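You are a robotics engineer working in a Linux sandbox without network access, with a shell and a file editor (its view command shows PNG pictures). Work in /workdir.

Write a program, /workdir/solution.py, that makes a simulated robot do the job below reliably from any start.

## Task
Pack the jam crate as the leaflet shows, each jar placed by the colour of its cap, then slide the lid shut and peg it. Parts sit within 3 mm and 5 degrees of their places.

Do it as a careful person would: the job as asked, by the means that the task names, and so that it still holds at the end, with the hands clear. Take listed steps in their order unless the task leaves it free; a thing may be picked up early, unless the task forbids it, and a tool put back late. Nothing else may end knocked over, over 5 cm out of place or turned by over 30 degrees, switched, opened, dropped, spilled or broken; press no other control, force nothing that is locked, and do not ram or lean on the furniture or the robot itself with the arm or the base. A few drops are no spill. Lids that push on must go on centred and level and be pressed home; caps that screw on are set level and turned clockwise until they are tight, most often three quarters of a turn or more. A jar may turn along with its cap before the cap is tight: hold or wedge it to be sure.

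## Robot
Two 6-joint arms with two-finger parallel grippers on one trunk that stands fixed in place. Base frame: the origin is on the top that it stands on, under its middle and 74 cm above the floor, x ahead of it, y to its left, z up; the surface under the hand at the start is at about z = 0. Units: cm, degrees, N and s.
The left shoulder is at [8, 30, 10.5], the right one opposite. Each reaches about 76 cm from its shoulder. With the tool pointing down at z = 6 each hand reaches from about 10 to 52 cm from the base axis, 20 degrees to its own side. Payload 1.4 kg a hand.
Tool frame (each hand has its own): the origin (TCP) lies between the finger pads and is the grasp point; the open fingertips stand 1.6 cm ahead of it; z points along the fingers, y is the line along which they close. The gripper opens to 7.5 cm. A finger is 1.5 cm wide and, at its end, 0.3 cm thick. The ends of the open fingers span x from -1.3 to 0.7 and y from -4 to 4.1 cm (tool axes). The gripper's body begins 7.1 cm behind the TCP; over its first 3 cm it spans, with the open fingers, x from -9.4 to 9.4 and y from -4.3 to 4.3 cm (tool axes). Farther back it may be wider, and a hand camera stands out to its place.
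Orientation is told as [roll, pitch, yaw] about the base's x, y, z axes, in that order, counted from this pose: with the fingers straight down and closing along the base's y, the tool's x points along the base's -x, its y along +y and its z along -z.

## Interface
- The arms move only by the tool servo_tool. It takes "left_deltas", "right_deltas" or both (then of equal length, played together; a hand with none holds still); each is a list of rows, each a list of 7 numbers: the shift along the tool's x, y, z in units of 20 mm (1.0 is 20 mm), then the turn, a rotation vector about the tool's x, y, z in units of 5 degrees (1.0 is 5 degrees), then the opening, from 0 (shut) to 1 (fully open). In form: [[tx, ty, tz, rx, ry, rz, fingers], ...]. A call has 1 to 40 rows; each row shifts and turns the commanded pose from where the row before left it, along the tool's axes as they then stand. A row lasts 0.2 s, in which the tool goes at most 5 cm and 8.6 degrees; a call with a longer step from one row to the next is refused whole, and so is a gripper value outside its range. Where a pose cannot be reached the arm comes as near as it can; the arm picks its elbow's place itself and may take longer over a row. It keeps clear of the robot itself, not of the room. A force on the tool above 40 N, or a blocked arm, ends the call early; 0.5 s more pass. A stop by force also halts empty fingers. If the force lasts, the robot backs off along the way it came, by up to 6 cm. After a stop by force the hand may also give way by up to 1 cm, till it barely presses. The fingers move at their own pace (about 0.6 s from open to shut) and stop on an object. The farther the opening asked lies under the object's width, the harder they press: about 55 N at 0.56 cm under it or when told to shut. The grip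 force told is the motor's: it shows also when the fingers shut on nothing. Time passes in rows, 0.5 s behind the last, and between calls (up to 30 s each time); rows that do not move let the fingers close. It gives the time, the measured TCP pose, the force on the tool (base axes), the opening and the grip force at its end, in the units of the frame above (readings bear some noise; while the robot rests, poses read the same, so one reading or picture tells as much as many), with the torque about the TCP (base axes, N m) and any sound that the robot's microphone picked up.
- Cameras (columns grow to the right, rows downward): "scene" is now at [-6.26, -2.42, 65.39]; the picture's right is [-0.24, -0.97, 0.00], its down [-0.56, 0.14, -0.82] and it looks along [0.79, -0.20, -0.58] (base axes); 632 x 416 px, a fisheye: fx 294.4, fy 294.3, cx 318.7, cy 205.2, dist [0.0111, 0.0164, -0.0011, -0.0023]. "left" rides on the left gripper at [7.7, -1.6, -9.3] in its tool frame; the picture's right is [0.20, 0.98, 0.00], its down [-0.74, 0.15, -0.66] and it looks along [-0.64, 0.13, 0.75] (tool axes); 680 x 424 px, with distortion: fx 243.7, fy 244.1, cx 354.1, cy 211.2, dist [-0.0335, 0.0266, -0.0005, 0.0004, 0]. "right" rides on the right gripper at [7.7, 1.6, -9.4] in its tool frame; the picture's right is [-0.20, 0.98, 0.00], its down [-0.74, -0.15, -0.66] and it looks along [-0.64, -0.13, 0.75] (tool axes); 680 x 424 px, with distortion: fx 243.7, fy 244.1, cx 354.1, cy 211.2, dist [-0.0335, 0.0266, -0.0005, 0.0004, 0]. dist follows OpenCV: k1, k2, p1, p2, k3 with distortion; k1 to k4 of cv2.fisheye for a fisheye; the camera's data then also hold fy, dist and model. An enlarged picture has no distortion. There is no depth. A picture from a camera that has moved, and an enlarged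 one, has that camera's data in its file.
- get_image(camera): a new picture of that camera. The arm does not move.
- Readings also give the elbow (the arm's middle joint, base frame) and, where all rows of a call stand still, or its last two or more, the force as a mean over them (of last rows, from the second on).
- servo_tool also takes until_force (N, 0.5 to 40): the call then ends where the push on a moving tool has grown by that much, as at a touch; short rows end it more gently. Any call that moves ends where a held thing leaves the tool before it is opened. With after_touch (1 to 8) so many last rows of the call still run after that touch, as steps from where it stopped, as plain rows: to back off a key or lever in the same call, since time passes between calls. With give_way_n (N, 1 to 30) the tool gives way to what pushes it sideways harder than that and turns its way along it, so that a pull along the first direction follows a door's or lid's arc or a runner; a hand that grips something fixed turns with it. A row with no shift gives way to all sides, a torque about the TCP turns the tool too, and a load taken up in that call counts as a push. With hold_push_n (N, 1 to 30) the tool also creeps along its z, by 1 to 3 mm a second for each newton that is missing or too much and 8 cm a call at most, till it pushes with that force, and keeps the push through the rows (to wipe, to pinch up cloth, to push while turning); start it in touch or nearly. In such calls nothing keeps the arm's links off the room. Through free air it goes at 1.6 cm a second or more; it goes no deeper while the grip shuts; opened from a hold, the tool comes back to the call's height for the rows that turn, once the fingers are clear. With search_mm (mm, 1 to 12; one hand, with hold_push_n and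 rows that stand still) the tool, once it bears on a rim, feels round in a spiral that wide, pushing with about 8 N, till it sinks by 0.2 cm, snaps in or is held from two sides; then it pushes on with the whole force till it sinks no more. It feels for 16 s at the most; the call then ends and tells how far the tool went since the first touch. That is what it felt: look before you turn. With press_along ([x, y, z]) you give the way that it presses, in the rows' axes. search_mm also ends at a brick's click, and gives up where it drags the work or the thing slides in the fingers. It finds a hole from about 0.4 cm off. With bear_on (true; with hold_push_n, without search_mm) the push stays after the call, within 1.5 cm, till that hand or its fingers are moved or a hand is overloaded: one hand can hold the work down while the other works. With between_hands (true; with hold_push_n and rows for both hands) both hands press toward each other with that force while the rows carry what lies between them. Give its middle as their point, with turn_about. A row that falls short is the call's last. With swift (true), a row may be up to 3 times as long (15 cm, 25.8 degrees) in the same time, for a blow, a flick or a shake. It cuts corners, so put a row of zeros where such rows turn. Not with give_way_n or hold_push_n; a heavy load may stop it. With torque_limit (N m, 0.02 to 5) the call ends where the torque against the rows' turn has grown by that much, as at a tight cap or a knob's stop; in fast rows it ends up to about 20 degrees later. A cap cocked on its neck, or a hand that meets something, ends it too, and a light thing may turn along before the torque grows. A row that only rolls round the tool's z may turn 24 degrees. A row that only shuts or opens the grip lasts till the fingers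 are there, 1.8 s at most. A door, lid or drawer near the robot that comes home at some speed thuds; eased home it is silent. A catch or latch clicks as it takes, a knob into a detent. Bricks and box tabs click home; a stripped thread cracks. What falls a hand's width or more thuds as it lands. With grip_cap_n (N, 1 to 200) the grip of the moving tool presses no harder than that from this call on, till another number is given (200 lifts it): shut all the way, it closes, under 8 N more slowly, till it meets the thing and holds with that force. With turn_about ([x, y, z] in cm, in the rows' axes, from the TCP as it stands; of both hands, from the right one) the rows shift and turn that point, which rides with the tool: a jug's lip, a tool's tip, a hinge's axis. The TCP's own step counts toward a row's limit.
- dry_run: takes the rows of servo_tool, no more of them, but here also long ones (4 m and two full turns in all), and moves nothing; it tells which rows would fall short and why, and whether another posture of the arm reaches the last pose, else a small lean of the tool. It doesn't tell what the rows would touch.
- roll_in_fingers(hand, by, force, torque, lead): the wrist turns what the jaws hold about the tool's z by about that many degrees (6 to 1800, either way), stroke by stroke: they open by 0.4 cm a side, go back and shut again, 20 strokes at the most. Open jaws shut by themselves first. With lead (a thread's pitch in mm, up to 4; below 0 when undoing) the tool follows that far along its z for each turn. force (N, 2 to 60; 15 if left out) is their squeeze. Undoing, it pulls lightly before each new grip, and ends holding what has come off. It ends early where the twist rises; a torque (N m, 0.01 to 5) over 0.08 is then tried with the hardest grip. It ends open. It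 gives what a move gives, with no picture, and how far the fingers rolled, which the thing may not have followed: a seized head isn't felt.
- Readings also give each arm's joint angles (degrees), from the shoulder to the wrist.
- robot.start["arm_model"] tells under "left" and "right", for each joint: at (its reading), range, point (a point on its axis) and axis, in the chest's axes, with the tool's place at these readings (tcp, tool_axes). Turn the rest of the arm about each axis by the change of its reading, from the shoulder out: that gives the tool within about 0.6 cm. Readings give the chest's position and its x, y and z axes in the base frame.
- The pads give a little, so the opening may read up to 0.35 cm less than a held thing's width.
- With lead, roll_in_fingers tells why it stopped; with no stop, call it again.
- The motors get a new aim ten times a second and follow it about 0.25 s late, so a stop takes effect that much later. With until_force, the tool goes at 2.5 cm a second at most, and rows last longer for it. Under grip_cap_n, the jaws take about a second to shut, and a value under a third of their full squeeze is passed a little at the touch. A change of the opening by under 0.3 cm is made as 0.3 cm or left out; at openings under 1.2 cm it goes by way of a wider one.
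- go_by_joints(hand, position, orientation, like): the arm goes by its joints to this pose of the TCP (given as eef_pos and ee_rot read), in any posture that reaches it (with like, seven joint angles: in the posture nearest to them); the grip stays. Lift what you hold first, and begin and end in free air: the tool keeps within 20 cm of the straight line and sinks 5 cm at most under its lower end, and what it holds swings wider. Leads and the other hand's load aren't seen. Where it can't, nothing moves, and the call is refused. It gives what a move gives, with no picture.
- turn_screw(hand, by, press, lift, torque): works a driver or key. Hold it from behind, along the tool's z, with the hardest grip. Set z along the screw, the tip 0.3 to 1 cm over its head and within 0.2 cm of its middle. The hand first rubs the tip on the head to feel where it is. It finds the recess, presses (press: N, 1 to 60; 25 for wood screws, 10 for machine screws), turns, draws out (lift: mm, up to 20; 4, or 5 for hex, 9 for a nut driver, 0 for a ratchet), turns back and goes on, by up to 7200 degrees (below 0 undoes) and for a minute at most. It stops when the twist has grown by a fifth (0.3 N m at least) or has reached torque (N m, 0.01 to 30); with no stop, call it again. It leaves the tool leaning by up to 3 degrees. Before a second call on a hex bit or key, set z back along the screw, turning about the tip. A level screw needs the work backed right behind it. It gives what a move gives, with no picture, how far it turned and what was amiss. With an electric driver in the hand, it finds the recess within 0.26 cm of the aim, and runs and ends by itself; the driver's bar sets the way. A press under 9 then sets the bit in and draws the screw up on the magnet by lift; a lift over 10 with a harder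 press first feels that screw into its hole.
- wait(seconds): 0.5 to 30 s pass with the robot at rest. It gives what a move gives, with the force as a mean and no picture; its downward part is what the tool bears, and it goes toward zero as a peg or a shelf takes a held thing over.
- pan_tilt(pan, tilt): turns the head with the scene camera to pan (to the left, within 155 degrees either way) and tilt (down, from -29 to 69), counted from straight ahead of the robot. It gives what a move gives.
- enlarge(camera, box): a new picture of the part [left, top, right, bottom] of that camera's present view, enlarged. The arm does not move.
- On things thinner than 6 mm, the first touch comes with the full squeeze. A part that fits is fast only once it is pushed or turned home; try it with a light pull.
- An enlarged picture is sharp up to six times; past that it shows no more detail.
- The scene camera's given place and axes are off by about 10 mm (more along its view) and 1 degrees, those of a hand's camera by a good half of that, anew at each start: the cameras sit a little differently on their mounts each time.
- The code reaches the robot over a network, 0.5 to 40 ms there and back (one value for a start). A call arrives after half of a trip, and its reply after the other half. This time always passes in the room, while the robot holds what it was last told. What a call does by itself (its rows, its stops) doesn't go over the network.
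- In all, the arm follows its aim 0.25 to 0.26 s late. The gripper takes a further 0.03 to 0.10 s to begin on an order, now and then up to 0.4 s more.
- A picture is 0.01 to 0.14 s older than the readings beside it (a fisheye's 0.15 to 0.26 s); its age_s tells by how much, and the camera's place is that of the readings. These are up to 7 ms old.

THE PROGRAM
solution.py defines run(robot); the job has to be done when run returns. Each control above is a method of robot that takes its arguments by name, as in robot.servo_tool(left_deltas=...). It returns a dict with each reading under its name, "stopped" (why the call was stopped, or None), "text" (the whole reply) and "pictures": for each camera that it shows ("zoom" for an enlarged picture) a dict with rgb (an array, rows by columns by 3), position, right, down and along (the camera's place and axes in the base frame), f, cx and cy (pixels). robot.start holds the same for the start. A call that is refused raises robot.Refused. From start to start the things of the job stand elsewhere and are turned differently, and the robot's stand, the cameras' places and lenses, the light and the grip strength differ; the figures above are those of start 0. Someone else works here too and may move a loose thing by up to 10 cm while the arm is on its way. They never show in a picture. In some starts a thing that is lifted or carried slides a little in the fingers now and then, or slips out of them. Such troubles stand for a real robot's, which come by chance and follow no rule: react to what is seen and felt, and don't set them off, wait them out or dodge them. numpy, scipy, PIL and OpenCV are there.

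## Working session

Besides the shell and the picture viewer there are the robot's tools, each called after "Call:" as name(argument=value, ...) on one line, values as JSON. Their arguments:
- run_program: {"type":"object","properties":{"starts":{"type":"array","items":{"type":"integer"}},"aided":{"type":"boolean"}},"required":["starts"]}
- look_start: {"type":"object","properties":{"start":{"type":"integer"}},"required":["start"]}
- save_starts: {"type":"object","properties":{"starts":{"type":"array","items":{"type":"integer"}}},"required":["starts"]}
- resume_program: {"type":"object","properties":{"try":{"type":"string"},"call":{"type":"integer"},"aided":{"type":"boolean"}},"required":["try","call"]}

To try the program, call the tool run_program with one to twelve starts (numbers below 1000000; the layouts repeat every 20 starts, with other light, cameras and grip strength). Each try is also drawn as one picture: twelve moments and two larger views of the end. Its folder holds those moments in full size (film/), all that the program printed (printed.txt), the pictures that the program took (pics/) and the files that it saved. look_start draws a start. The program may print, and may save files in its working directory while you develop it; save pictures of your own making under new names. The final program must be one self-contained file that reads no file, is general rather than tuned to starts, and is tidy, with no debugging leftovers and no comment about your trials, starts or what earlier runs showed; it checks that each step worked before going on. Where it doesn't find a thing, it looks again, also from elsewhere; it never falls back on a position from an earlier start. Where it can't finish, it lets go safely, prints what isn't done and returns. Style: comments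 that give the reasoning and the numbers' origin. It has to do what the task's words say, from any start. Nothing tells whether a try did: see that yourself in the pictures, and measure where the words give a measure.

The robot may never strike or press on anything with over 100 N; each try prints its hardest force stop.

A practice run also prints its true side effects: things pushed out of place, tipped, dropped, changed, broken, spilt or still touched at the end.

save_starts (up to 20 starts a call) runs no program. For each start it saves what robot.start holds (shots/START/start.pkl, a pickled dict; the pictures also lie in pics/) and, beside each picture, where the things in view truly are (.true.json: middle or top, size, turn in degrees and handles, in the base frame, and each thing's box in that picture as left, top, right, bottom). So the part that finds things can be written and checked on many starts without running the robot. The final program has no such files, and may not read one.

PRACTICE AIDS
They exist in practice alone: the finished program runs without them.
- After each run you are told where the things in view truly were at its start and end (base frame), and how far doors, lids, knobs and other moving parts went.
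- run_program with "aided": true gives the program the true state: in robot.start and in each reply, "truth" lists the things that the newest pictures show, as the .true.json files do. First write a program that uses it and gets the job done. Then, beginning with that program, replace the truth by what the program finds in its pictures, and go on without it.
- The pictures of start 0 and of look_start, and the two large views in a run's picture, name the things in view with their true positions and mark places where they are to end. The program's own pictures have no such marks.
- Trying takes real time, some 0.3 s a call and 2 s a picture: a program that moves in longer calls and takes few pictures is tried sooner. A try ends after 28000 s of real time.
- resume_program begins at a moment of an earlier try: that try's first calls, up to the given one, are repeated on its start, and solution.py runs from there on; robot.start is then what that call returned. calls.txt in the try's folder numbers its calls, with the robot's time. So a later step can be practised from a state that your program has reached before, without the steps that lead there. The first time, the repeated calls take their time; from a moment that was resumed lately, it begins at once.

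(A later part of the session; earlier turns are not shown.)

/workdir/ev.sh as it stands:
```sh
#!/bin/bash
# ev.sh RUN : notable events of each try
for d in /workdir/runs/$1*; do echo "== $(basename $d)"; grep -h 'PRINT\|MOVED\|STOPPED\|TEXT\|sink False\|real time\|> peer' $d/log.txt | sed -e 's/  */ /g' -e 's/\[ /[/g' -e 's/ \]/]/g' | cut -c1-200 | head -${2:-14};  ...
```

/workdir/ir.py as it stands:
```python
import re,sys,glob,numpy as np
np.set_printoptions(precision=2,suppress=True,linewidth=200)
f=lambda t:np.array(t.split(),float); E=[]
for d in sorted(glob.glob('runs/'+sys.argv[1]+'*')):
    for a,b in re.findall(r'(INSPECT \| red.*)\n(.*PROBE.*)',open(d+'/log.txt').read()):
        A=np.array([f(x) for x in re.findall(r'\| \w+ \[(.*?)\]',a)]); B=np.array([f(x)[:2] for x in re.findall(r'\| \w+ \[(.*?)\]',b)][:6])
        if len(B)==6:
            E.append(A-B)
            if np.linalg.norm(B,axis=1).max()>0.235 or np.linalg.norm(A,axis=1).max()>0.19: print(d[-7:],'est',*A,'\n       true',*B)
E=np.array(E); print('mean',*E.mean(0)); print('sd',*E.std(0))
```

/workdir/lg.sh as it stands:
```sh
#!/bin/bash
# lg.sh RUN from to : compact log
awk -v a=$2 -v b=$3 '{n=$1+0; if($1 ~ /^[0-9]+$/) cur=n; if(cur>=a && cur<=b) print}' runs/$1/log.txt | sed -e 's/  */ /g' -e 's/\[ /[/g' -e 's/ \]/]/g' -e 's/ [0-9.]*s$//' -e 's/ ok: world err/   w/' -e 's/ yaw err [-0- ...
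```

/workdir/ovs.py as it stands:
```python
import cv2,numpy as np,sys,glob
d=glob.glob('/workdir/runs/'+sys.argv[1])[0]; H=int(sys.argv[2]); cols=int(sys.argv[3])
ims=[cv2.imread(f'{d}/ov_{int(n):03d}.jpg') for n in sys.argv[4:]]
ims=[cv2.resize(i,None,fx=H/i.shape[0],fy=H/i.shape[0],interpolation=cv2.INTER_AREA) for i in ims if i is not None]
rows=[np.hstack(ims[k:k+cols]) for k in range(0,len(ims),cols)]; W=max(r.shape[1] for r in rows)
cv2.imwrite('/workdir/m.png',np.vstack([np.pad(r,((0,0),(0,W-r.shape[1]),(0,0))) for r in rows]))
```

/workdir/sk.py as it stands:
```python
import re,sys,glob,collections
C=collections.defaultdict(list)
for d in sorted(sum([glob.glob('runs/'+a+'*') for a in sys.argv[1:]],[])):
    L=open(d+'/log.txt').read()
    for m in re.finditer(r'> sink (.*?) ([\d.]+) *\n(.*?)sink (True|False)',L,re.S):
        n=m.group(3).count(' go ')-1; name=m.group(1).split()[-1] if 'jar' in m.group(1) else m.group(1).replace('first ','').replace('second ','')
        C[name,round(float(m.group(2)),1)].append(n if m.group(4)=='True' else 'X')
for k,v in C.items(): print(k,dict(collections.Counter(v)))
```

Call:
run_program(starts=[52,72,47,60,61,62,63,64,65,66,67,68], aided=true)

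```text
start 52: the program ran to its end; ended at 651 s after 472 calls; force stops 0; side effects: none; picture: runs/025_start52/film.png
truly, at the start (base frame, cm): jam crate middle [34.8, -1.9, 4.5], turned -18.0 degrees; long divider middle [44.1, -29.6, 3.0], turned -91.0 degrees; short divider middle [38.7, -22.8, 3.0], turned -91.0 degrees; short divider middle [38.5, -36.4, 3.0], turned -91.0 degrees; strawberry jam jar middle [33.3, 16.7, 3.8], turned -128.0 degrees; quince jam jar middle [42.4, 25.1, 3.8], turned -114.0 degrees; plum jam jar middle [24.5, 17.1, 3.8], turned -100.0 degrees; gooseberry jam jar middle [42.0, 16.3, 3.8], turned -86.0 degrees; apricot jam jar middle [24.9, 25.9, 3.8], turned -72.0 degrees; blueberry jam jar middle [33.7, 25.5, 3.8], turned -58.0 degrees; sliding lid middle [28.1, -27.2, 3.0], turned -91.0 degrees; lid peg middle [27.4, -40.2, 2.3], turned -91.0 degrees; green tray middle [33.6, -29.5, 1.1], turned -91.0 degrees; green tray middle [33.5, 21.1, 0.8], turned -93.0 degrees; yellow t-shirt middle [43.7, 48.6, 3.4], its own corners (two of the hem, then the upper outer ends) [[43.7, 41.7, 0.2], [43.7, 47.4, 0.1], [53.0, 51.5, 0.1], [35.5, 42.7, 0.5]], the middle of its top edge [44.2, 57.7, 0.2], 21% lying open; jam crate leaflet middle [60.2, 0.5, 13.3], turned -90.0 degrees
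truly, at the end (base frame, cm): jam crate middle [24.0, -1.9, 4.5], turned -89.0 degrees; long divider middle [24.0, -1.8, 3.2], turned -89.0 degrees; short divider middle [23.9, 1.2, 3.2], turned -179.0 degrees; short divider middle [24.0, -4.8, 3.2], turned 0.0 degrees; strawberry jam jar middle [26.9, 4.3, 4.0], turned 98.0 degrees; quince jam jar middle [26.9, -1.8, 4.0], turned -113.0 degrees; plum jam jar middle [27.0, -7.8, 4.0], turned -99.0 degrees; gooseberry jam jar middle [20.9, 4.2, 4.0], turned 150.0 degrees; apricot jam jar middle [21.0, -1.9, 4.0], turned -91.0 degrees; blueberry jam jar middle [21.0, -8.0, 4.0], turned -56.0 degrees; sliding lid middle [24.0, -2.6, 9.0], turned -89.0 degrees; lid peg middle [24.1, -11.6, 8.3], turned -50.0 degrees; green tray middle [33.6, -29.5, 1.1], turned -91.0 degrees; yellow t-shirt middle [43.7, 48.6, 3.4], its own corners (two of the hem, then the upper outer ends) [[43.7, 41.7, 0.2], [43.7, 47.4, 0.1], [53.0, 51.5, 0.1], [35.5, 42.7, 0.5]], the middle of its top edge [44.2, 57.7, 0.2], 21% lying open; green tray middle [33.5, 21.1, 0.8], turned -93.0 degrees
472 The crate is packed, shut and pegged.

start 72: the program ran to its end; ended at 640 s after 462 calls; force stops 0; side effects: none; picture: runs/025_start72/film.png
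truly, at the start (base frame, cm): jam crate middle [34.8, -1.9, 4.5], turned -18.0 degrees; long divider middle [44.1, -29.6, 3.0], turned -91.0 degrees; short divider middle [38.7, -22.8, 3.0], turned -91.0 degrees; short divider middle [38.5, -36.4, 3.0], turned -91.0 degrees; strawberry jam jar middle [33.3, 16.7, 3.8], turned -128.0 degrees; quince jam jar middle [42.4, 25.1, 3.8], turned -114.0 degrees; plum jam jar middle [24.5, 17.1, 3.8], turned -100.0 degrees; gooseberry jam jar middle [42.0, 16.3, 3.8], turned -86.0 degrees; apricot jam jar middle [24.9, 25.9, 3.8], turned -72.0 degrees; blueberry jam jar middle [33.7, 25.5, 3.8], turned -58.0 degrees; sliding lid middle [28.1, -27.2, 3.0], turned -91.0 degrees; lid peg middle [27.4, -40.2, 2.3], turned -91.0 degrees; green tray middle [33.6, -29.5, 1.1], turned -91.0 degrees; green tray middle [33.5, 21.1, 0.8], turned -93.0 degrees; yellow t-shirt middle [43.7, 48.6, 3.4], its own corners (two of the hem, then the upper outer ends) [[43.7, 41.7, 0.2], [43.7, 47.4, 0.1], [53.0, 51.5, 0.1], [35.5, 42.7, 0.5]], the middle of its top edge [44.2, 57.7, 0.2], 21% lying open; jam crate leaflet middle [60.2, 0.5, 13.3], turned -90.0 degrees
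truly, at the end (base frame, cm): jam crate middle [25.6, -2.8, 4.5], turned -88.0 degrees; long divider middle [25.5, -2.7, 3.2], turned -88.0 degrees; short divider middle [25.4, 0.3, 3.2], turned -177.0 degrees; short divider middle [25.6, -5.8, 3.2], turned 2.0 degrees; strawberry jam jar middle [28.2, 3.4, 4.0], turned 100.0 degrees; quince jam jar middle [28.5, -2.6, 4.0], turned -111.0 degrees; plum jam jar middle [28.8, -8.6, 4.0], turned -97.0 degrees; gooseberry jam jar middle [22.3, 3.2, 4.0], turned 152.0 degrees; apricot jam jar middle [22.4, -2.9, 4.0], turned -89.0 degrees; blueberry jam jar middle [22.9, -9.0, 4.0], turned -54.0 degrees; sliding lid middle [25.6, -3.5, 9.0], turned -88.0 degrees; lid peg middle [26.0, -12.6, 8.3], turned -48.0 degrees; green tray middle [33.5, -29.5, 1.1], turned -91.0 degrees; yellow t-shirt middle [43.7, 48.6, 3.4], its own corners (two of the hem, then the upper outer ends) [[43.7, 41.7, 0.2], [43.7, 47.4, 0.1], [53.0, 51.5, 0.1], [35.5, 42.7, 0.5]], the middle of its top edge [44.2, 57.7, 0.2], 21% lying open; green tray middle [33.5, 21.1, 0.8], turned -93.0 degrees
462 The crate is packed, shut and pegged.

start 47: the program ran to its end; ended at 666 s after 478 calls; force stops 0; side effects: none; picture: runs/025_start47/film.png
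truly, at the start (base frame, cm): jam crate middle [37.4, 3.0, 4.5], turned -89.0 degrees; long divider middle [43.8, -25.8, 3.0], turned -90.0 degrees; short divider middle [38.3, -19.1, 3.0], turned -90.0 degrees; short divider middle [38.4, -32.7, 3.0], turned -90.0 degrees; strawberry jam jar middle [33.0, 21.6, 3.8], turned -125.0 degrees; quince jam jar middle [41.8, 30.4, 3.8], turned -111.0 degrees; plum jam jar middle [24.2, 21.6, 3.8], turned -97.0 degrees; gooseberry jam jar middle [41.8, 21.6, 3.8], turned -83.0 degrees; apricot jam jar middle [24.2, 30.4, 3.8], turned -69.0 degrees; blueberry jam jar middle [33.0, 30.4, 3.8], turned -55.0 degrees; sliding lid middle [27.8, -23.7, 3.0], turned -90.0 degrees; lid peg middle [27.4, -36.8, 2.3], turned -90.0 degrees; green tray middle [33.0, 26.0, 0.8], turned -90.0 degrees; green tray middle [33.3, -25.9, 1.1], turned -90.0 degrees; yellow t-shirt middle [43.7, 53.6, 3.4], its own corners (two of the hem, then the upper outer ends) [[43.7, 46.7, 0.2], [43.7, 52.4, 0.1], [53.0, 56.5, 0.1], [35.5, 47.7, 0.5]], the middle of its top edge [44.2, 62.7, 0.2], 21% lying open; jam crate leaflet middle [59.1, 5.0, 13.3], turned -90.0 degrees
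truly, at the end (base frame, cm): jam crate middle [25.3, 2.4, 4.5], turned -89.0 degrees; long divider middle [25.3, 2.4, 3.2], turned -89.0 degrees; short divider middle [25.2, 5.4, 3.2], turned 180.0 degrees; short divider middle [25.3, -0.7, 3.2], turned 2.0 degrees; strawberry jam jar middle [28.3, 8.5, 4.0], turned 101.0 degrees; quince jam jar middle [28.3, 2.4, 4.0], turned -110.0 degrees; plum jam jar middle [28.6, -3.6, 4.0], turned -97.0 degrees; gooseberry jam jar middle [22.1, 8.4, 4.0], turned -9.0 degrees; apricot jam jar middle [22.2, 2.3, 4.0], turned -28.0 degrees; blueberry jam jar middle [22.4, -3.8, 4.0], turned -54.0 degrees; sliding lid middle [25.3, 1.6, 9.0], turned -89.0 degrees; lid peg middle [25.5, -7.5, 8.3], turned -49.0 degrees; green tray middle [33.0, 26.0, 0.8], turned -90.0 degrees; green tray middle [33.2, -25.9, 1.1], turned -90.0 degrees; yellow t-shirt middle [43.7, 53.6, 3.4], its own corners (two of the hem, then the upper outer ends) [[43.7, 46.7, 0.2], [43.7, 52.4, 0.1], [53.0, 56.5, 0.1], [35.5, 47.7, 0.5]], the middle of its top edge [44.2, 62.7, 0.2], 21% lying open
478 The crate is packed, shut and pegged.

start 60: the program ran to its end; ended at 649 s after 461 calls; force stops 0; side effects: none; picture: runs/025_start60/film.png
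truly, at the start (base frame, cm): jam crate middle [37.3, 1.9, 4.5], turned -94.0 degrees; long divider middle [44.0, -25.0, 3.0], turned -90.0 degrees; short divider middle [38.5, -18.2, 3.0], turned -90.0 degrees; short divider middle [38.5, -31.8, 3.0], turned -90.0 degrees; strawberry jam jar middle [31.2, 21.9, 3.8], turned -123.0 degrees; quince jam jar middle [39.7, 31.0, 3.8], turned -109.0 degrees; plum jam jar middle [22.4, 21.7, 3.8], turned -95.0 degrees; gooseberry jam jar middle [40.0, 22.2, 3.8], turned -81.0 degrees; apricot jam jar middle [22.1, 30.5, 3.8], turned -67.0 degrees; blueberry jam jar middle [30.9, 30.7, 3.8], turned -53.0 degrees; sliding lid middle [28.0, -22.8, 3.0], turned -90.0 degrees; lid peg middle [27.5, -35.8, 2.3], turned -90.0 degrees; green tray middle [33.5, -25.0, 1.1], turned -90.0 degrees; green tray middle [31.1, 26.3, 0.8], turned -88.0 degrees; yellow t-shirt middle [43.7, 53.6, 3.4], its own corners (two of the hem, then the upper outer ends) [[43.7, 46.7, 0.2], [43.7, 52.4, 0.1], [53.0, 56.5, 0.1], [35.5, 47.7, 0.5]], the middle of its top edge [44.2, 62.7, 0.2], 21% lying open; jam crate leaflet middle [59.2, 8.4, 13.3], turned -88.0 degrees
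truly, at the end (base frame, cm): jam crate middle [23.6, 2.7, 4.5], turned -90.0 degrees; long divider middle [23.6, 2.8, 3.2], turned -90.0 degrees; short divider middle [23.6, 5.8, 3.2], turned -179.0 degrees; short divider middle [23.6, -0.3, 3.2], turned 179.0 degrees; strawberry jam jar middle [26.7, 8.8, 4.0], turned 102.0 degrees; quince jam jar middle [26.5, 2.6, 4.0], turned -109.0 degrees; plum jam jar middle [26.6, -3.2, 4.0], turned -98.0 degrees; gooseberry jam jar middle [20.6, 8.9, 4.0], turned -10.0 degrees; apricot jam jar middle [20.5, 2.7, 4.0], turned -27.0 degrees; blueberry jam jar middle [20.6, -3.3, 4.0], turned -55.0 degrees; sliding lid middle [23.6, 2.0, 9.0], turned -90.0 degrees; lid peg middle [23.5, -7.1, 8.3], turned -70.0 degrees; green tray middle [31.1, 26.3, 0.8], turned -88.0 degrees; green tray middle [33.5, -25.0, 1.1], turned -90.0 degrees; yellow t-shirt middle [43.7, 53.6, 3.4], its own corners (two of the hem, then the upper outer ends) [[43.7, 46.7, 0.2], [43.7, 52.4, 0.1], [53.0, 56.5, 0.1], [35.5, 47.7, 0.5]], the middle of its top edge [44.2, 62.7, 0.2], 21% lying open
461 The crate is packed, shut and pegged.

start 61: the program ran to its end; ended at 720 s after 503 calls; force stops 0; side effects: none; picture: runs/025_start61/film.png
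truly, at the start (base frame, cm): jam crate middle [33.5, 5.1, 4.5], turned -164.0 degrees; long divider middle [44.0, -25.0, 3.0], turned -90.0 degrees; short divider middle [38.5, -18.2, 3.0], turned -90.0 degrees; short divider middle [38.5, -31.8, 3.0], turned -90.0 degrees; strawberry jam jar middle [33.0, 21.6, 3.8], turned -125.0 degrees; quince jam jar middle [41.8, 30.4, 3.8], turned -111.0 degrees; plum jam jar middle [24.2, 21.6, 3.8], turned -97.0 degrees; gooseberry jam jar middle [41.8, 21.6, 3.8], turned -83.0 degrees; apricot jam jar middle [24.2, 30.4, 3.8], turned -69.0 degrees; blueberry jam jar middle [33.0, 30.4, 3.8], turned -55.0 degrees; sliding lid middle [28.0, -22.8, 3.0], turned -90.0 degrees; lid peg middle [27.5, -35.8, 2.3], turned -90.0 degrees; green tray middle [33.0, 26.0, 0.8], turned -90.0 degrees; green tray middle [33.5, -25.0, 1.1], turned -90.0 degrees; yellow t-shirt middle [43.7, 53.6, 3.4], its own corners (two of the hem, then the upper outer ends) [[43.7, 46.7, 0.2], [43.7, 52.4, 0.1], [53.0, 56.5, 0.1], [35.5, 47.7, 0.5]], the middle of its top edge [44.2, 62.7, 0.2], 21% lying open; jam crate leaflet middle [59.8, 8.6, 13.3], turned -89.0 degrees
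truly, at the end (base frame, cm): jam crate middle [22.6, 3.1, 4.5], turned -92.0 degrees; long divider middle [22.6, 3.1, 3.2], turned -92.0 degrees; short divider middle [22.7, 6.1, 3.2], turned 178.0 degrees; short divider middle [22.5, 0.1, 3.2], turned -2.0 degrees; strawberry jam jar middle [25.9, 9.2, 4.0], turned 99.0 degrees; quince jam jar middle [25.6, 3.0, 4.0], turned -113.0 degrees; plum jam jar middle [25.6, -2.9, 4.0], turned -101.0 degrees; gooseberry jam jar middle [19.7, 9.4, 4.0], turned -16.0 degrees; apricot jam jar middle [19.6, 3.3, 4.0], turned -33.0 degrees; blueberry jam jar middle [19.2, -2.8, 4.0], turned -59.0 degrees; sliding lid middle [22.7, 2.3, 9.0], turned -92.0 degrees; lid peg middle [22.3, -6.7, 8.3], turned -72.0 degrees; green tray middle [33.0, 26.0, 0.8], turned -90.0 degrees; green tray middle [33.5, -25.0, 1.1], turned -90.0 degrees; yellow t-shirt middle [43.7, 53.6, 3.4], its own corners (two of the hem, then the upper outer ends) [[43.7, 46.7, 0.2], [43.7, 52.4, 0.1], [53.0, 56.5, 0.1], [35.5, 47.7, 0.5]], the middle of its top edge [44.2, 62.7, 0.2], 21% lying open
267 Trouble: the left arm stopped: stopped in row 6 (left hand): the held thing left the tool; the commanded pose is now the measured one
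326 Trouble: the left arm stopped: stopped in row 4 (left hand): the held thing left the tool; the commanded pose is now the measured one
503 The crate is packed, shut and pegged.

start 62: the program ran to its end; ended at 634 s after 446 calls; force stops 0; side effects: none; picture: runs/025_start62/film.png
truly, at the start (base frame, cm): jam crate middle [34.4, 4.2, 4.5], turned -179.0 degrees; long divider middle [44.0, -25.0, 3.0], turned -90.0 degrees; short divider middle [38.5, -18.2, 3.0], turned -90.0 degrees; short divider middle [38.5, -31.8, 3.0], turned -90.0 degrees; strawberry jam jar middle [33.0, 21.6, 3.8], turned -125.0 degrees; quince jam jar middle [41.8, 30.4, 3.8], turned -111.0 degrees; plum jam jar middle [24.2, 21.6, 3.8], turned -97.0 degrees; gooseberry jam jar middle [41.8, 21.6, 3.8], turned -83.0 degrees; apricot jam jar middle [24.2, 30.4, 3.8], turned -69.0 degrees; blueberry jam jar middle [33.0, 30.4, 3.8], turned -55.0 degrees; sliding lid middle [28.0, -22.8, 3.0], turned -90.0 degrees; lid peg middle [27.5, -35.8, 2.3], turned -90.0 degrees; green tray middle [33.0, 26.0, 0.8], turned -90.0 degrees; green tray middle [33.5, -25.0, 1.1], turned -90.0 degrees; yellow t-shirt middle [43.7, 53.6, 3.4], its own corners (two of the hem, then the upper outer ends) [[43.7, 46.7, 0.2], [43.7, 52.4, 0.1], [53.0, 56.5, 0.1], [35.5, 47.7, 0.5]], the middle of its top edge [44.2, 62.7, 0.2], 21% lying open; jam crate leaflet middle [59.0, 4.8, 13.3], turned -90.0 degrees
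truly, at the end (base frame, cm): jam crate middle [22.8, 3.4, 4.5], turned -93.0 degrees; long divider middle [22.8, 3.5, 3.2], turned -93.0 degrees; short divider middle [23.0, 6.6, 3.2], turned 177.0 degrees; short divider middle [22.6, 0.4, 3.2], turned -5.0 degrees; strawberry jam jar middle [26.1, 9.5, 4.0], turned 97.0 degrees; quince jam jar middle [25.7, 3.3, 4.0], turned -113.0 degrees; plum jam jar middle [25.5, -2.7, 4.0], turned -99.0 degrees; gooseberry jam jar middle [20.1, 9.7, 4.0], turned -10.0 degrees; apricot jam jar middle [19.7, 3.6, 4.0], turned -31.0 degrees; blueberry jam jar middle [19.6, -2.4, 4.0], turned -57.0 degrees; sliding lid middle [22.7, 2.7, 9.0], turned -93.0 degrees; lid peg middle [22.2, -6.3, 8.3], turned -73.0 degrees; green tray middle [33.0, 26.0, 0.8], turned -90.0 degrees; green tray middle [33.5, -25.0, 1.1], turned -90.0 degrees; yellow t-shirt middle [43.7, 53.6, 3.4], its own corners (two of the hem, then the upper outer ends) [[43.7, 46.7, 0.2], [43.7, 52.4, 0.1], [53.0, 56.5, 0.1], [35.5, 47.7, 0.5]], the middle of its top edge [44.2, 62.7, 0.2], 21% lying open
446 The crate is packed, shut and pegged.

start 63: the program ran to its end; ended at 662 s after 446 calls; force stops 0; side effects: none; picture: runs/025_start63/film.png
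truly, at the start (base frame, cm): jam crate middle [27.9, 1.6, 4.5], turned 176.0 degrees; long divider middle [44.2, -26.2, 3.0], turned -94.0 degrees; short divider middle [39.2, -19.0, 3.0], turned -94.0 degrees; short divider middle [38.2, -32.6, 3.0], turned -94.0 degrees; strawberry jam jar middle [31.9, 22.1, 3.8], turned -123.0 degrees; quince jam jar middle [40.3, 31.2, 3.8], turned -109.0 degrees; plum jam jar middle [23.1, 21.7, 3.8], turned -95.0 degrees; gooseberry jam jar middle [40.7, 22.5, 3.8], turned -81.0 degrees; apricot jam jar middle [22.7, 30.5, 3.8], turned -67.0 degrees; blueberry jam jar middle [31.5, 30.9, 3.8], turned -53.0 degrees; sliding lid middle [28.4, -22.8, 3.0], turned -94.0 degrees; lid peg middle [27.0, -35.7, 2.3], turned -94.0 degrees; green tray middle [31.7, 26.5, 0.8], turned -88.0 degrees; green tray middle [33.7, -25.4, 1.1], turned -94.0 degrees; yellow t-shirt middle [43.7, 53.6, 3.4], its own corners (two of the hem, then the upper outer ends) [[43.7, 46.7, 0.2], [43.7, 52.4, 0.1], [53.0, 56.5, 0.1], [35.5, 47.7, 0.5]], the middle of its top edge [44.2, 62.7, 0.2], 21% lying open; jam crate leaflet middle [59.5, 7.2, 13.3], turned -90.0 degrees
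truly, at the end (base frame, cm): jam crate middle [24.8, 3.1, 4.5], turned -92.0 degrees; long divider middle [24.8, 3.2, 3.2], turned -92.0 degrees; short divider middle [24.9, 6.2, 3.2], turned 179.0 degrees; short divider middle [24.7, 0.1, 3.2], turned 177.0 degrees; strawberry jam jar middle [28.1, 9.2, 4.0], turned 81.0 degrees; quince jam jar middle [27.8, 3.0, 4.0], turned -110.0 degrees; plum jam jar middle [27.6, -3.0, 4.0], turned -98.0 degrees; gooseberry jam jar middle [22.0, 9.4, 4.0], turned 133.0 degrees; apricot jam jar middle [21.7, 3.3, 4.0], turned -28.0 degrees; blueberry jam jar middle [21.5, -2.7, 4.0], turned -55.0 degrees; sliding lid middle [24.7, 2.4, 9.0], turned -92.0 degrees; lid peg middle [24.4, -6.7, 8.3], turned -73.0 degrees; green tray middle [31.7, 26.5, 0.8], turned -88.0 degrees; green tray middle [33.7, -25.4, 1.1], turned -94.0 degrees; yellow t-shirt middle [43.7, 53.6, 3.4], its own corners (two of the hem, then the upper outer ends) [[43.7, 46.7, 0.2], [43.7, 52.4, 0.1], [53.0, 56.5, 0.1], [35.5, 47.7, 0.5]], the middle of its top edge [44.2, 62.7, 0.2], 21% lying open
446 The crate is packed, shut and pegged.

start 64: the program ran to its end; ended at 629 s after 444 calls; force stops 0; side effects: none; picture: runs/025_start64/film.png
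truly, at the start (base frame, cm): jam crate middle [32.8, 0.9, 4.5], turned 9.0 degrees; long divider middle [44.0, -25.0, 3.0], turned -90.0 degrees; short divider middle [38.5, -18.2, 3.0], turned -90.0 degrees; short divider middle [38.5, -31.8, 3.0], turned -90.0 degrees; strawberry jam jar middle [33.4, 21.8, 3.8], turned -127.0 degrees; quince jam jar middle [42.4, 30.3, 3.8], turned -113.0 degrees; plum jam jar middle [24.6, 22.0, 3.8], turned -99.0 degrees; gooseberry jam jar middle [42.2, 21.5, 3.8], turned -85.0 degrees; apricot jam jar middle [24.8, 30.8, 3.8], turned -71.0 degrees; blueberry jam jar middle [33.6, 30.6, 3.8], turned -57.0 degrees; sliding lid middle [28.0, -22.8, 3.0], turned -90.0 degrees; lid peg middle [27.5, -35.8, 2.3], turned -90.0 degrees; green tray middle [33.5, 26.2, 0.8], turned -92.0 degrees; green tray middle [33.5, -25.0, 1.1], turned -90.0 degrees; yellow t-shirt middle [43.7, 53.6, 3.4], its own corners (two of the hem, then the upper outer ends) [[43.7, 46.7, 0.2], [43.7, 52.4, 0.1], [53.0, 56.5, 0.1], [35.5, 47.7, 0.5]], the middle of its top edge [44.2, 62.7, 0.2], 21% lying open; jam crate leaflet middle [58.8, 5.5, 13.3], turned -91.0 degrees
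truly, at the end (base frame, cm): jam crate middle [23.6, 2.8, 4.5], turned -89.0 degrees; long divider middle [23.6, 2.8, 3.2], turned -89.0 degrees; short divider middle [23.5, 5.9, 3.2], turned -179.0 degrees; short divider middle [23.6, -0.2, 3.2], turned 0.0 degrees; strawberry jam jar middle [26.6, 9.1, 4.0], turned 60.0 degrees; quince jam jar middle [26.5, 2.9, 4.0], turned -112.0 degrees; plum jam jar middle [26.9, -3.1, 4.0], turned -97.0 degrees; gooseberry jam jar middle [20.5, 8.8, 4.0], turned -8.0 degrees; apricot jam jar middle [20.5, 2.7, 4.0], turned -29.0 degrees; blueberry jam jar middle [20.8, -3.4, 4.0], turned -55.0 degrees; sliding lid middle [23.6, 2.1, 9.0], turned -88.0 degrees; lid peg middle [23.9, -7.0, 8.3], turned -69.0 degrees; green tray middle [33.5, 26.2, 0.8], turned -92.0 degrees; green tray middle [33.5, -25.0, 1.1], turned -90.0 degrees; yellow t-shirt middle [43.7, 53.6, 3.4], its own corners (two of the hem, then the upper outer ends) [[43.7, 46.7, 0.2], [43.7, 52.4, 0.1], [53.0, 56.5, 0.1], [35.5, 47.7, 0.5]], the middle of its top edge [44.2, 62.7, 0.2], 21% lying open
444 The crate is packed, shut and pegged.

start 65: the program ran to its end; ended at 629 s after 454 calls; force stops 0; side effects: none; picture: runs/025_start65/film.png
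truly, at the start (base frame, cm): jam crate middle [34.7, 3.5, 4.5], turned -95.0 degrees; long divider middle [44.0, -25.0, 3.0], turned -90.0 degrees; short divider middle [38.5, -18.2, 3.0], turned -90.0 degrees; short divider middle [38.5, -31.8, 3.0], turned -90.0 degrees; strawberry jam jar middle [34.7, 22.4, 3.8], turned -120.0 degrees; quince jam jar middle [42.8, 31.9, 3.8], turned -106.0 degrees; plum jam jar middle [25.9, 21.7, 3.8], turned -92.0 degrees; gooseberry jam jar middle [43.5, 23.1, 3.8], turned -78.0 degrees; apricot jam jar middle [25.2, 30.5, 3.8], turned -64.0 degrees; blueberry jam jar middle [34.0, 31.2, 3.8], turned -50.0 degrees; sliding lid middle [28.0, -22.8, 3.0], turned -90.0 degrees; green tray middle [34.4, 26.8, 0.8], turned -85.0 degrees; green tray middle [33.5, -25.0, 1.1], turned -90.0 degrees; yellow t-shirt middle [43.7, 53.6, 3.4], its own corners (two of the hem, then the upper outer ends) [[43.7, 46.7, 0.2], [43.7, 52.4, 0.1], [53.0, 56.5, 0.1], [35.5, 47.7, 0.5]], the middle of its top edge [44.2, 62.7, 0.2], 21% lying open; jam crate leaflet middle [60.0, 6.0, 13.3], turned -90.0 degrees
truly, at the end (base frame, cm): jam crate middle [24.3, 2.9, 4.5], turned -91.0 degrees; long divider middle [24.2, 3.0, 3.2], turned -91.0 degrees; short divider middle [24.3, 6.0, 3.2], turned 179.0 degrees; short divider middle [24.2, -0.1, 3.2], turned -180.0 degrees; strawberry jam jar middle [27.4, 8.9, 4.0], turned 44.0 degrees; quince jam jar middle [27.1, 2.9, 4.0], turned -103.0 degrees; plum jam jar middle [27.1, -3.1, 4.0], turned -92.0 degrees; gooseberry jam jar middle [21.4, 9.1, 4.0], turned -4.0 degrees; apricot jam jar middle [21.2, 2.9, 4.0], turned -25.0 degrees; blueberry jam jar middle [21.1, -3.1, 4.0], turned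 -53.0 degrees; sliding lid middle [24.3, 2.2, 9.0], turned -91.0 degrees; lid peg middle [24.1, -7.0, 8.3], turned -71.0 degrees; green tray middle [34.4, 26.8, 0.8], turned -85.0 degrees; green tray middle [33.5, -25.0, 1.1], turned -90.0 degrees; yellow t-shirt middle [43.7, 53.6, 3.4], its own corners (two of the hem, then the upper outer ends) [[43.7, 46.7, 0.2], [43.7, 52.4, 0.1], [53.0, 56.5, 0.1], [35.5, 47.7, 0.5]], the middle of its top edge [44.2, 62.7, 0.2], 21% lying open
454 The crate is packed, shut and pegged.

start 66: the program ran to its end; ended at 646 s after 460 calls; force stops 0; side effects: none; picture: runs/025_start66/film.png
truly, at the start (base frame, cm): jam crate middle [34.6, 0.9, 4.5], turned 166.0 degrees; long divider middle [44.0, -25.0, 3.0], turned -90.0 degrees; short divider middle [38.5, -18.2, 3.0], turned -90.0 degrees; short divider middle [38.5, -31.8, 3.0], turned -90.0 degrees; strawberry jam jar middle [33.0, 21.6, 3.8], turned -125.0 degrees; quince jam jar middle [41.8, 30.4, 3.8], turned -111.0 degrees; plum jam jar middle [24.2, 21.6, 3.8], turned -97.0 degrees; gooseberry jam jar middle [41.8, 21.6, 3.8], turned -83.0 degrees; apricot jam jar middle [24.2, 30.4, 3.8], turned -69.0 degrees; blueberry jam jar middle [33.0, 30.4, 3.8], turned -55.0 degrees; sliding lid middle [28.0, -22.8, 3.0], turned -90.0 degrees; lid peg middle [27.5, -35.8, 2.3], turned -90.0 degrees; green tray middle [33.0, 26.0, 0.8], turned -90.0 degrees; green tray middle [33.5, -25.0, 1.1], turned -90.0 degrees; yellow t-shirt middle [43.7, 53.6, 3.4], its own corners (two of the hem, then the upper outer ends) [[43.7, 46.7, 0.2], [43.7, 52.4, 0.1], [53.0, 56.5, 0.1], [35.5, 47.7, 0.5]], the middle of its top edge [44.2, 62.7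, 0.2], 21% lying open; jam crate leaflet middle [59.6, 7.8, 13.3], turned -88.0 degrees
truly, at the end (base frame, cm): jam crate middle [22.8, 3.4, 4.5], turned -90.0 degrees; long divider middle [22.8, 3.5, 3.2], turned -90.0 degrees; short divider middle [22.7, 6.5, 3.2], turned 179.0 degrees; short divider middle [22.7, 0.4, 3.2], turned -1.0 degrees; strawberry jam jar middle [25.9, 9.6, 4.0], turned 99.0 degrees; quince jam jar middle [25.7, 3.4, 4.0], turned -112.0 degrees; plum jam jar middle [25.8, -2.6, 4.0], turned -99.0 degrees; gooseberry jam jar middle [19.8, 9.7, 4.0], turned -10.0 degrees; apricot jam jar middle [19.7, 3.6, 4.0], turned -30.0 degrees; blueberry jam jar middle [19.8, -2.5, 4.0], turned -56.0 degrees; sliding lid middle [22.8, 2.7, 9.0], turned -90.0 degrees; lid peg middle [22.7, -6.4, 8.3], turned -71.0 degrees; green tray middle [33.0, 26.0, 0.8], turned -90.0 degrees; green tray middle [33.5, -25.0, 1.1], turned -90.0 degrees; yellow t-shirt middle [43.7, 53.6, 3.4], its own corners (two of the hem, then the upper outer ends) [[43.7, 46.7, 0.2], [43.7, 52.4, 0.1], [53.0, 56.5, 0.1], [35.5, 47.7, 0.5]], the middle of its top edge [44.2, 62.7, 0.2], 21% lying open
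460 The crate is packed, shut and pegged.

start 67: the program ran to its end; ended at 615 s after 445 calls; force stops 0; side effects: none; picture: runs/025_start67/film.png
truly, at the start (base frame, cm): jam crate middle [37.4, 3.0, 4.5], turned -89.0 degrees; long divider middle [43.8, -25.8, 3.0], turned -90.0 degrees; short divider middle [38.3, -19.1, 3.0], turned -90.0 degrees; short divider middle [38.4, -32.7, 3.0], turned -90.0 degrees; strawberry jam jar middle [33.0, 21.6, 3.8], turned -125.0 degrees; quince jam jar middle [41.8, 30.4, 3.8], turned -111.0 degrees; plum jam jar middle [24.2, 21.6, 3.8], turned -97.0 degrees; gooseberry jam jar middle [41.8, 21.6, 3.8], turned -83.0 degrees; apricot jam jar middle [24.2, 30.4, 3.8], turned -69.0 degrees; blueberry jam jar middle [33.0, 30.4, 3.8], turned -55.0 degrees; sliding lid middle [27.8, -23.7, 3.0], turned -90.0 degrees; lid peg middle [27.4, -36.8, 2.3], turned -90.0 degrees; green tray middle [33.0, 26.0, 0.8], turned -90.0 degrees; green tray middle [33.3, -25.9, 1.1], turned -90.0 degrees; yellow t-shirt middle [43.7, 53.6, 3.4], its own corners (two of the hem, then the upper outer ends) [[43.7, 46.7, 0.2], [43.7, 52.4, 0.1], [53.0, 56.5, 0.1], [35.5, 47.7, 0.5]], the middle of its top edge [44.2, 62.7, 0.2], 21% lying open; jam crate leaflet middle [59.1, 5.0, 13.3], turned -90.0 degrees
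truly, at the end (base frame, cm): jam crate middle [24.0, 2.0, 4.5], turned -90.0 degrees; long divider middle [24.0, 2.1, 3.2], turned -90.0 degrees; short divider middle [24.1, 5.1, 3.2], turned 180.0 degrees; short divider middle [24.0, -1.0, 3.2], turned -1.0 degrees; strawberry jam jar middle [27.3, 8.2, 4.0], turned 100.0 degrees; quince jam jar middle [27.0, 2.0, 4.0], turned -110.0 degrees; plum jam jar middle [27.1, -4.0, 4.0], turned -98.0 degrees; gooseberry jam jar middle [21.1, 8.3, 4.0], turned -7.0 degrees; apricot jam jar middle [20.8, 2.1, 4.0], turned -29.0 degrees; blueberry jam jar middle [20.9, -3.9, 4.0], turned -55.0 degrees; sliding lid middle [24.0, 1.3, 9.0], turned -90.0 degrees; lid peg middle [24.0, -7.8, 8.3], turned -71.0 degrees; green tray middle [33.0, 26.0, 0.8], turned -90.0 degrees; green tray middle [33.2, -25.9, 1.1], turned -90.0 degrees; yellow t-shirt middle [43.7, 53.6, 3.4], its own corners (two of the hem, then the upper outer ends) [[43.7, 46.7, 0.2], [43.7, 52.4, 0.1], [53.0, 56.5, 0.1], [35.5, 47.7, 0.5]], the middle of its top edge [44.2, 62.7, 0.2], 21% lying open
445 The crate is packed, shut and pegged.

start 68: the program ran to its end; ended at 653 s after 465 calls; force stops 0; side effects: none; picture: runs/025_start68/film.png
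truly, at the start (base frame, cm): jam crate middle [32.9, 0.8, 4.5], turned -23.0 degrees; long divider middle [44.0, -25.0, 3.0], turned -90.0 degrees; short divider middle [38.5, -18.2, 3.0], turned -90.0 degrees; short divider middle [38.5, -31.8, 3.0], turned -90.0 degrees; strawberry jam jar middle [32.1, 22.3, 3.8], turned -125.0 degrees; quince jam jar middle [42.0, 32.3, 3.8], turned 56.0 degrees; plum jam jar middle [23.3, 22.3, 3.8], turned -97.0 degrees; gooseberry jam jar middle [40.9, 22.3, 3.8], turned -83.0 degrees; apricot jam jar middle [23.3, 31.1, 3.8], turned -69.0 degrees; blueberry jam jar middle [32.1, 31.1, 3.8], turned -55.0 degrees; sliding lid middle [28.0, -22.8, 3.0], turned -90.0 degrees; green tray middle [32.1, 26.7, 0.8], turned -90.0 degrees; green tray middle [33.5, -25.0, 1.1], turned -90.0 degrees; yellow t-shirt middle [43.7, 53.6, 3.4], its own corners (two of the hem, then the upper outer ends) [[43.7, 46.7, 0.2], [43.7, 52.4, 0.1], [53.0, 56.5, 0.1], [35.5, 47.7, 0.5]], the middle of its top edge [44.2, 62.7, 0.2], 21% lying open; jam crate leaflet middle [59.0, 8.7, 13.3], turned -91.0 degrees
truly, at the end (base frame, cm): jam crate middle [22.8, 2.0, 4.5], turned -89.0 degrees; long divider middle [22.8, 2.0, 3.2], turned -89.0 degrees; short divider middle [22.7, 5.1, 3.2], turned -180.0 degrees; short divider middle [22.8, -1.0, 3.2], turned -179.0 degrees; strawberry jam jar middle [25.8, 8.2, 4.0], turned 101.0 degrees; quince jam jar middle [25.6, 2.1, 4.0], turned 57.0 degrees; plum jam jar middle [25.9, -4.0, 4.0], turned -116.0 degrees; gooseberry jam jar middle [19.7, 8.1, 4.0], turned 133.0 degrees; apricot jam jar middle [19.7, 1.9, 4.0], turned -48.0 degrees; blueberry jam jar middle [19.9, -4.0, 4.0], turned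 -54.0 degrees; sliding lid middle [22.8, 1.3, 9.0], turned -89.0 degrees; lid peg middle [22.9, -7.8, 8.3], turned -71.0 degrees; green tray middle [32.1, 26.7, 0.8], turned -90.0 degrees; green tray middle [33.5, -25.0, 1.1], turned -90.0 degrees; yellow t-shirt middle [43.7, 53.6, 3.4], its own corners (two of the hem, then the upper outer ends) [[43.7, 46.7, 0.2], [43.7, 52.4, 0.1], [53.0, 56.5, 0.1], [35.5, 47.7, 0.5]], the middle of its top edge [44.2, 62.7, 0.2], 21% lying open
347 Trouble: the jar under the hand is not the orange jar
465 The crate is packed, shut and pegged.
```

```bash
cd /workdir; cp -r src src_025; ./ev.sh 025 8 0 | grep -v "real time\|is packed" | cut -c1-130; python3 ir.py 025; python3 sk.py 025; ./lg.sh 025_start61 262 272 | cut -c1-150;  ./lg.sh 025_start61 322 328 | cut -c1-150; ./lg.sh 025_start68 344 348 | cut -c1-150; grep -h " cap " runs/02[45]*/log.txt | awk '{print $3,$5}' | sort -k2 -n | head -12 | tr '\n' ';'
```

```text
== 025_start47
== 025_start52
77 MOVED long divider [-0.16 0.13 -0.02 1.51 0.9 0.15]
== 025_start60
== 025_start61
165 MOVED red jar [0.05 -0.05 -0.68 -0.36 -0.75 -0.]
197 MOVED purple jar [0.24 -0.01 -0.05 0. -2.13 0.01]
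267 STOPPED stopped in row 6 (left hand): the held thing left the tool; the commanded pose is now the measured one
267 PRINT Trouble: the left arm stopped: stopped in row 6 (left hand): the held thing left the tool; the commanded pose is now the
326 STOPPED stopped in row 4 (left hand): the held thing left the tool; the commanded pose is now the measured one
326 PRINT Trouble: the left arm stopped: stopped in row 4 (left hand): the held thing left the tool; the commanded pose is now the
 sink False offset [0. 0.16 1.86 0.26 0.37 0.06] height 1.86
== 025_start62
== 025_start63
== 025_start64
405 MOVED lid [0.12 0.03 0.2 0.76 -1.24 -0.35]
== 025_start65
240 MOVED yellow jar [0.14 -0.01 -0.45 -0. -1.39 0.01]
== 025_start66
399 MOVED lid [0.14 -0.02 -0.45 0.26 -3.26 -0.24]
== 025_start67
== 025_start68
347 PRINT Trouble: the jar under the hand is not the orange jar
== 025_start72
326 MOVED crate [-0.1 0.23 0.11 0.08 0.03 0.31]
start47 est [0.02 0.04] [-0.04  0.1 ] [ 0.1  -0.05] [-0.31  0.02] [-0.    0.04] [ 0.03 -0.06] 
       true [-0.05  0.06] [-0.04  0.14] [ 0.05 -0.05] [-0.35  0.06] [-0.05  0.14] [ 0.05 -0.05]
start60 est [-0.02  0.04] [ 0.11 -0.21] [ 0.11 -0.09] [-0.09  0.04] [-0.08  0.1 ] [ 0.   -0.04] 
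       true [0.   0.05] [ 0.1  -0.25] [ 0.1  -0.15] [-0.1   0.05] [-0.1   0.05] [ 0.   -0.05]
start60 est [-0.03  0.03] [-0.19 -0.03] [ 0.11 -0.09] [-0.1   0.03] [-0.09  0.11] [ 0.01 -0.05] 
       true [0.   0.05] [-0.2  -0.05] [ 0.1  -0.15] [-0.1   0.05] [-0.1   0.05] [ 0.   -0.05]
start61 est [-0.1   0.07] [-0.16  0.13] [-0.03 -0.07] [-0.11 -0.06] [-0.03 -0.12] [-0.07 -0.  ] 
       true [-0.01  0.04] [-0.1   0.06] [-0.   -0.05] [-0.09 -0.07] [-0.08 -0.14] [ 0.01 -0.05]
start67 est [-0.1   0.15] [-0.11  0.07] [-0.03 -0.07] [-0.15  0.09] [-0.11 -0.  ] [-0.07 -0.14] 
       true [-0.1   0.25] [-0.1   0.05] [ 0.   -0.05] [-0.2   0.15] [-0.2   0.05] [-0.1  -0.15]
start68 est [-0.09  0.03] [-0.04 -0.03] [-0.05 -0.18] [-0.1   0.01] [-0.1   0.05] [ 0.04 -0.06] 
       true [-0.15  0.06] [-0.15 -0.05] [-0.05 -0.25] [-0.15  0.06] [-0.15  0.05] [-0.05 -0.05]
start72 est [ 0.02 -0.09] [-0.06 -0.05] [-0.   -0.12] [-0.01  0.08] [0.04 0.15] [ 0.08 -0.06] 
       true [-0.01 -0.24] [-0.09 -0.06] [-0.1  -0.14] [-0.01 -0.04] [0.   0.14] [ 0.09 -0.16]
mean [ 0. -0.] [0.03 0.02] [0.   0.03] [-0. -0.] [ 0.04 -0.01] [0.01 0.01]
sd [0.05 0.06] [0.04 0.04] [0.04 0.03] [0.04 0.05] [0.04 0.05] [0.05 0.03]
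('long divider', 8.4) {0: 11, 1: 1}
('long divider', 4.4) {0: 12}
('short divider', 8.4) {0: 24}
('short divider', 5.2) {0: 23, 1: 1}
('short divider', 2.6) {0: 24}
('jar', 8.4) {0: 72}
('jar', 5.2) {0: 72}
('peg', 1.9) {0: 6, 1: 5, 'X': 1, 2: 1}
('peg', 1.4) {0: 11, 1: 1}
 262 fit green jar share 0.94 n 146 odd 1.5 shift [0.09 0.05 -0.04 -0.03 -0.09 -0.03]
   w [0.07 0.87 -0.07] in crate [-19.22 18.45 3.7] true [-19.16 18.54 3.8] tilt 0
 263 go left [41.89 22.62 7.34] miss [-0.03 -0.04 -0.06] [0.03 -0.01 -0.04] F [2.4 0. 2.7] gap 6.6
 264 fit green jar share 0.92 n 169 odd 0.5 shift [-0. 0.02 -0.05 -0.03 0.02 -0.03]
   w [0.06 0.88 -0.07] in crate [-19.22 18.45 3.7] true [-19.16 18.54 3.8] tilt 0
 265 t=393 > lift green jar
 266 go left [41.88 22.59 9.89] miss [-0.01 -0.08 -0.19] [0.05 0.4 -0.08] F [-1.1 -0.5 -5.] gap 4.91
267 STOPPED stopped in row 6 (left hand): the held thing left the tool; the commanded pose is now the measured one
267 PRINT Trouble: the left arm stopped: stopped in row 6 (left hand): the held thing left the tool; the commanded pose is now the measured one
 267 t=397 > recover
 268 t=398 > survey
 270 t=403 > seek crate 
 271 fit crate share 0.98 n 978 odd 0.8 shift [0.06 -0.08 0.06 -0.01 -0.06 0.03]
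   w [0.26 0.66 -0.01] 
 271 t=403 > seek parts tray 
 272 fit parts tray share 0.87 n 517 odd 7.9 shift [-0.3 -0.64 0.14 0.94 0.43 0.19]
 272 t=403 > seek lid 
 322 go left [32.45 31.12 7.49] miss [0.1 0.02 0.02] [-0. -0.03 0.13] F [2.2 0.6 0.2] gap 6.58
 323 fit blue jar share 0.92 n 156 odd 2.0 shift [-0.05 0.04 0.11 0.15 -0.16 0.01]
   w [-0.15 0.71 -0.07] in crate [-27.67 9.4 3.74] true [-27.65 9.44 3.8] tilt 0
 324 t=470 > lift blue jar
 325 go left [32.64 31.13 10.13] miss [-0.04 -0. -0.09] [0.01 0.2 0.] F [-1.6 -0.5 -6.] gap 4.86
326 STOPPED stopped in row 4 (left hand): the held thing left the tool; the commanded pose is now the measured one
326 PRINT Trouble: the left arm stopped: stopped in row 4 (left hand): the held thing left the tool; the commanded pose is now the measured one
 326 t=473 > recover
 327 t=474 > survey
 344 go left [19.48 -4.05 16.] miss [0.04 -0.07 0.02] [-0.16 -0.1 -0.03] F [-2.1 9. -5.5] gap 5.37
 345 fit crate share 0.92 n 456 odd 0.9 shift [0.06 0.03 -0.03 -0.03 0.1 0.24]
   w [-0.14 0.13 -0.01] 
 345 fit blue jar share 0.88 n 72 odd 2.4 shift [0.09 0.26 -0.06 -0.02 0.01 0.01]
   w [-0.11 0.02 -0.06] in crate [5.86 -3. 3.94] true [5.75 -3. 4.] tilt 0
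 345 t=488 > fit_part orange jar
 345 t=488 > grasp orange jar
 347 fit orange jar share 0.90 n 131 odd 2.5 shift [0.11 0.04 -0.03 0.12 -0.33 0.01]
   w [-0.39 0.06 -0.05] in crate [-29.11 0.83 3.77] true [-29.19 1.01 3.8] tilt 0
347 cap orange jar 0.38
347 PRINT Trouble: the jar under the hand is not the orange jar
 347 t=495 > recover
 347 t=495 > survey
 348 t=497 > seek crate 
blue 0.0;green 0.0;orange 0.38;purple 0.5;green 0.79;orange 0.79;green 0.8;green 0.88;green 0.89;green 0.89;green 0.9;green 0.9;
```

```bash
cd /workdir; python3 ovs.py 025_start68 420 2 347 $(grep -h " cap orange" runs/025_start68/log.txt | awk '$1>347{print $1}' | head -2 | tr '\n' ' ')
```

```text
(no output)
```

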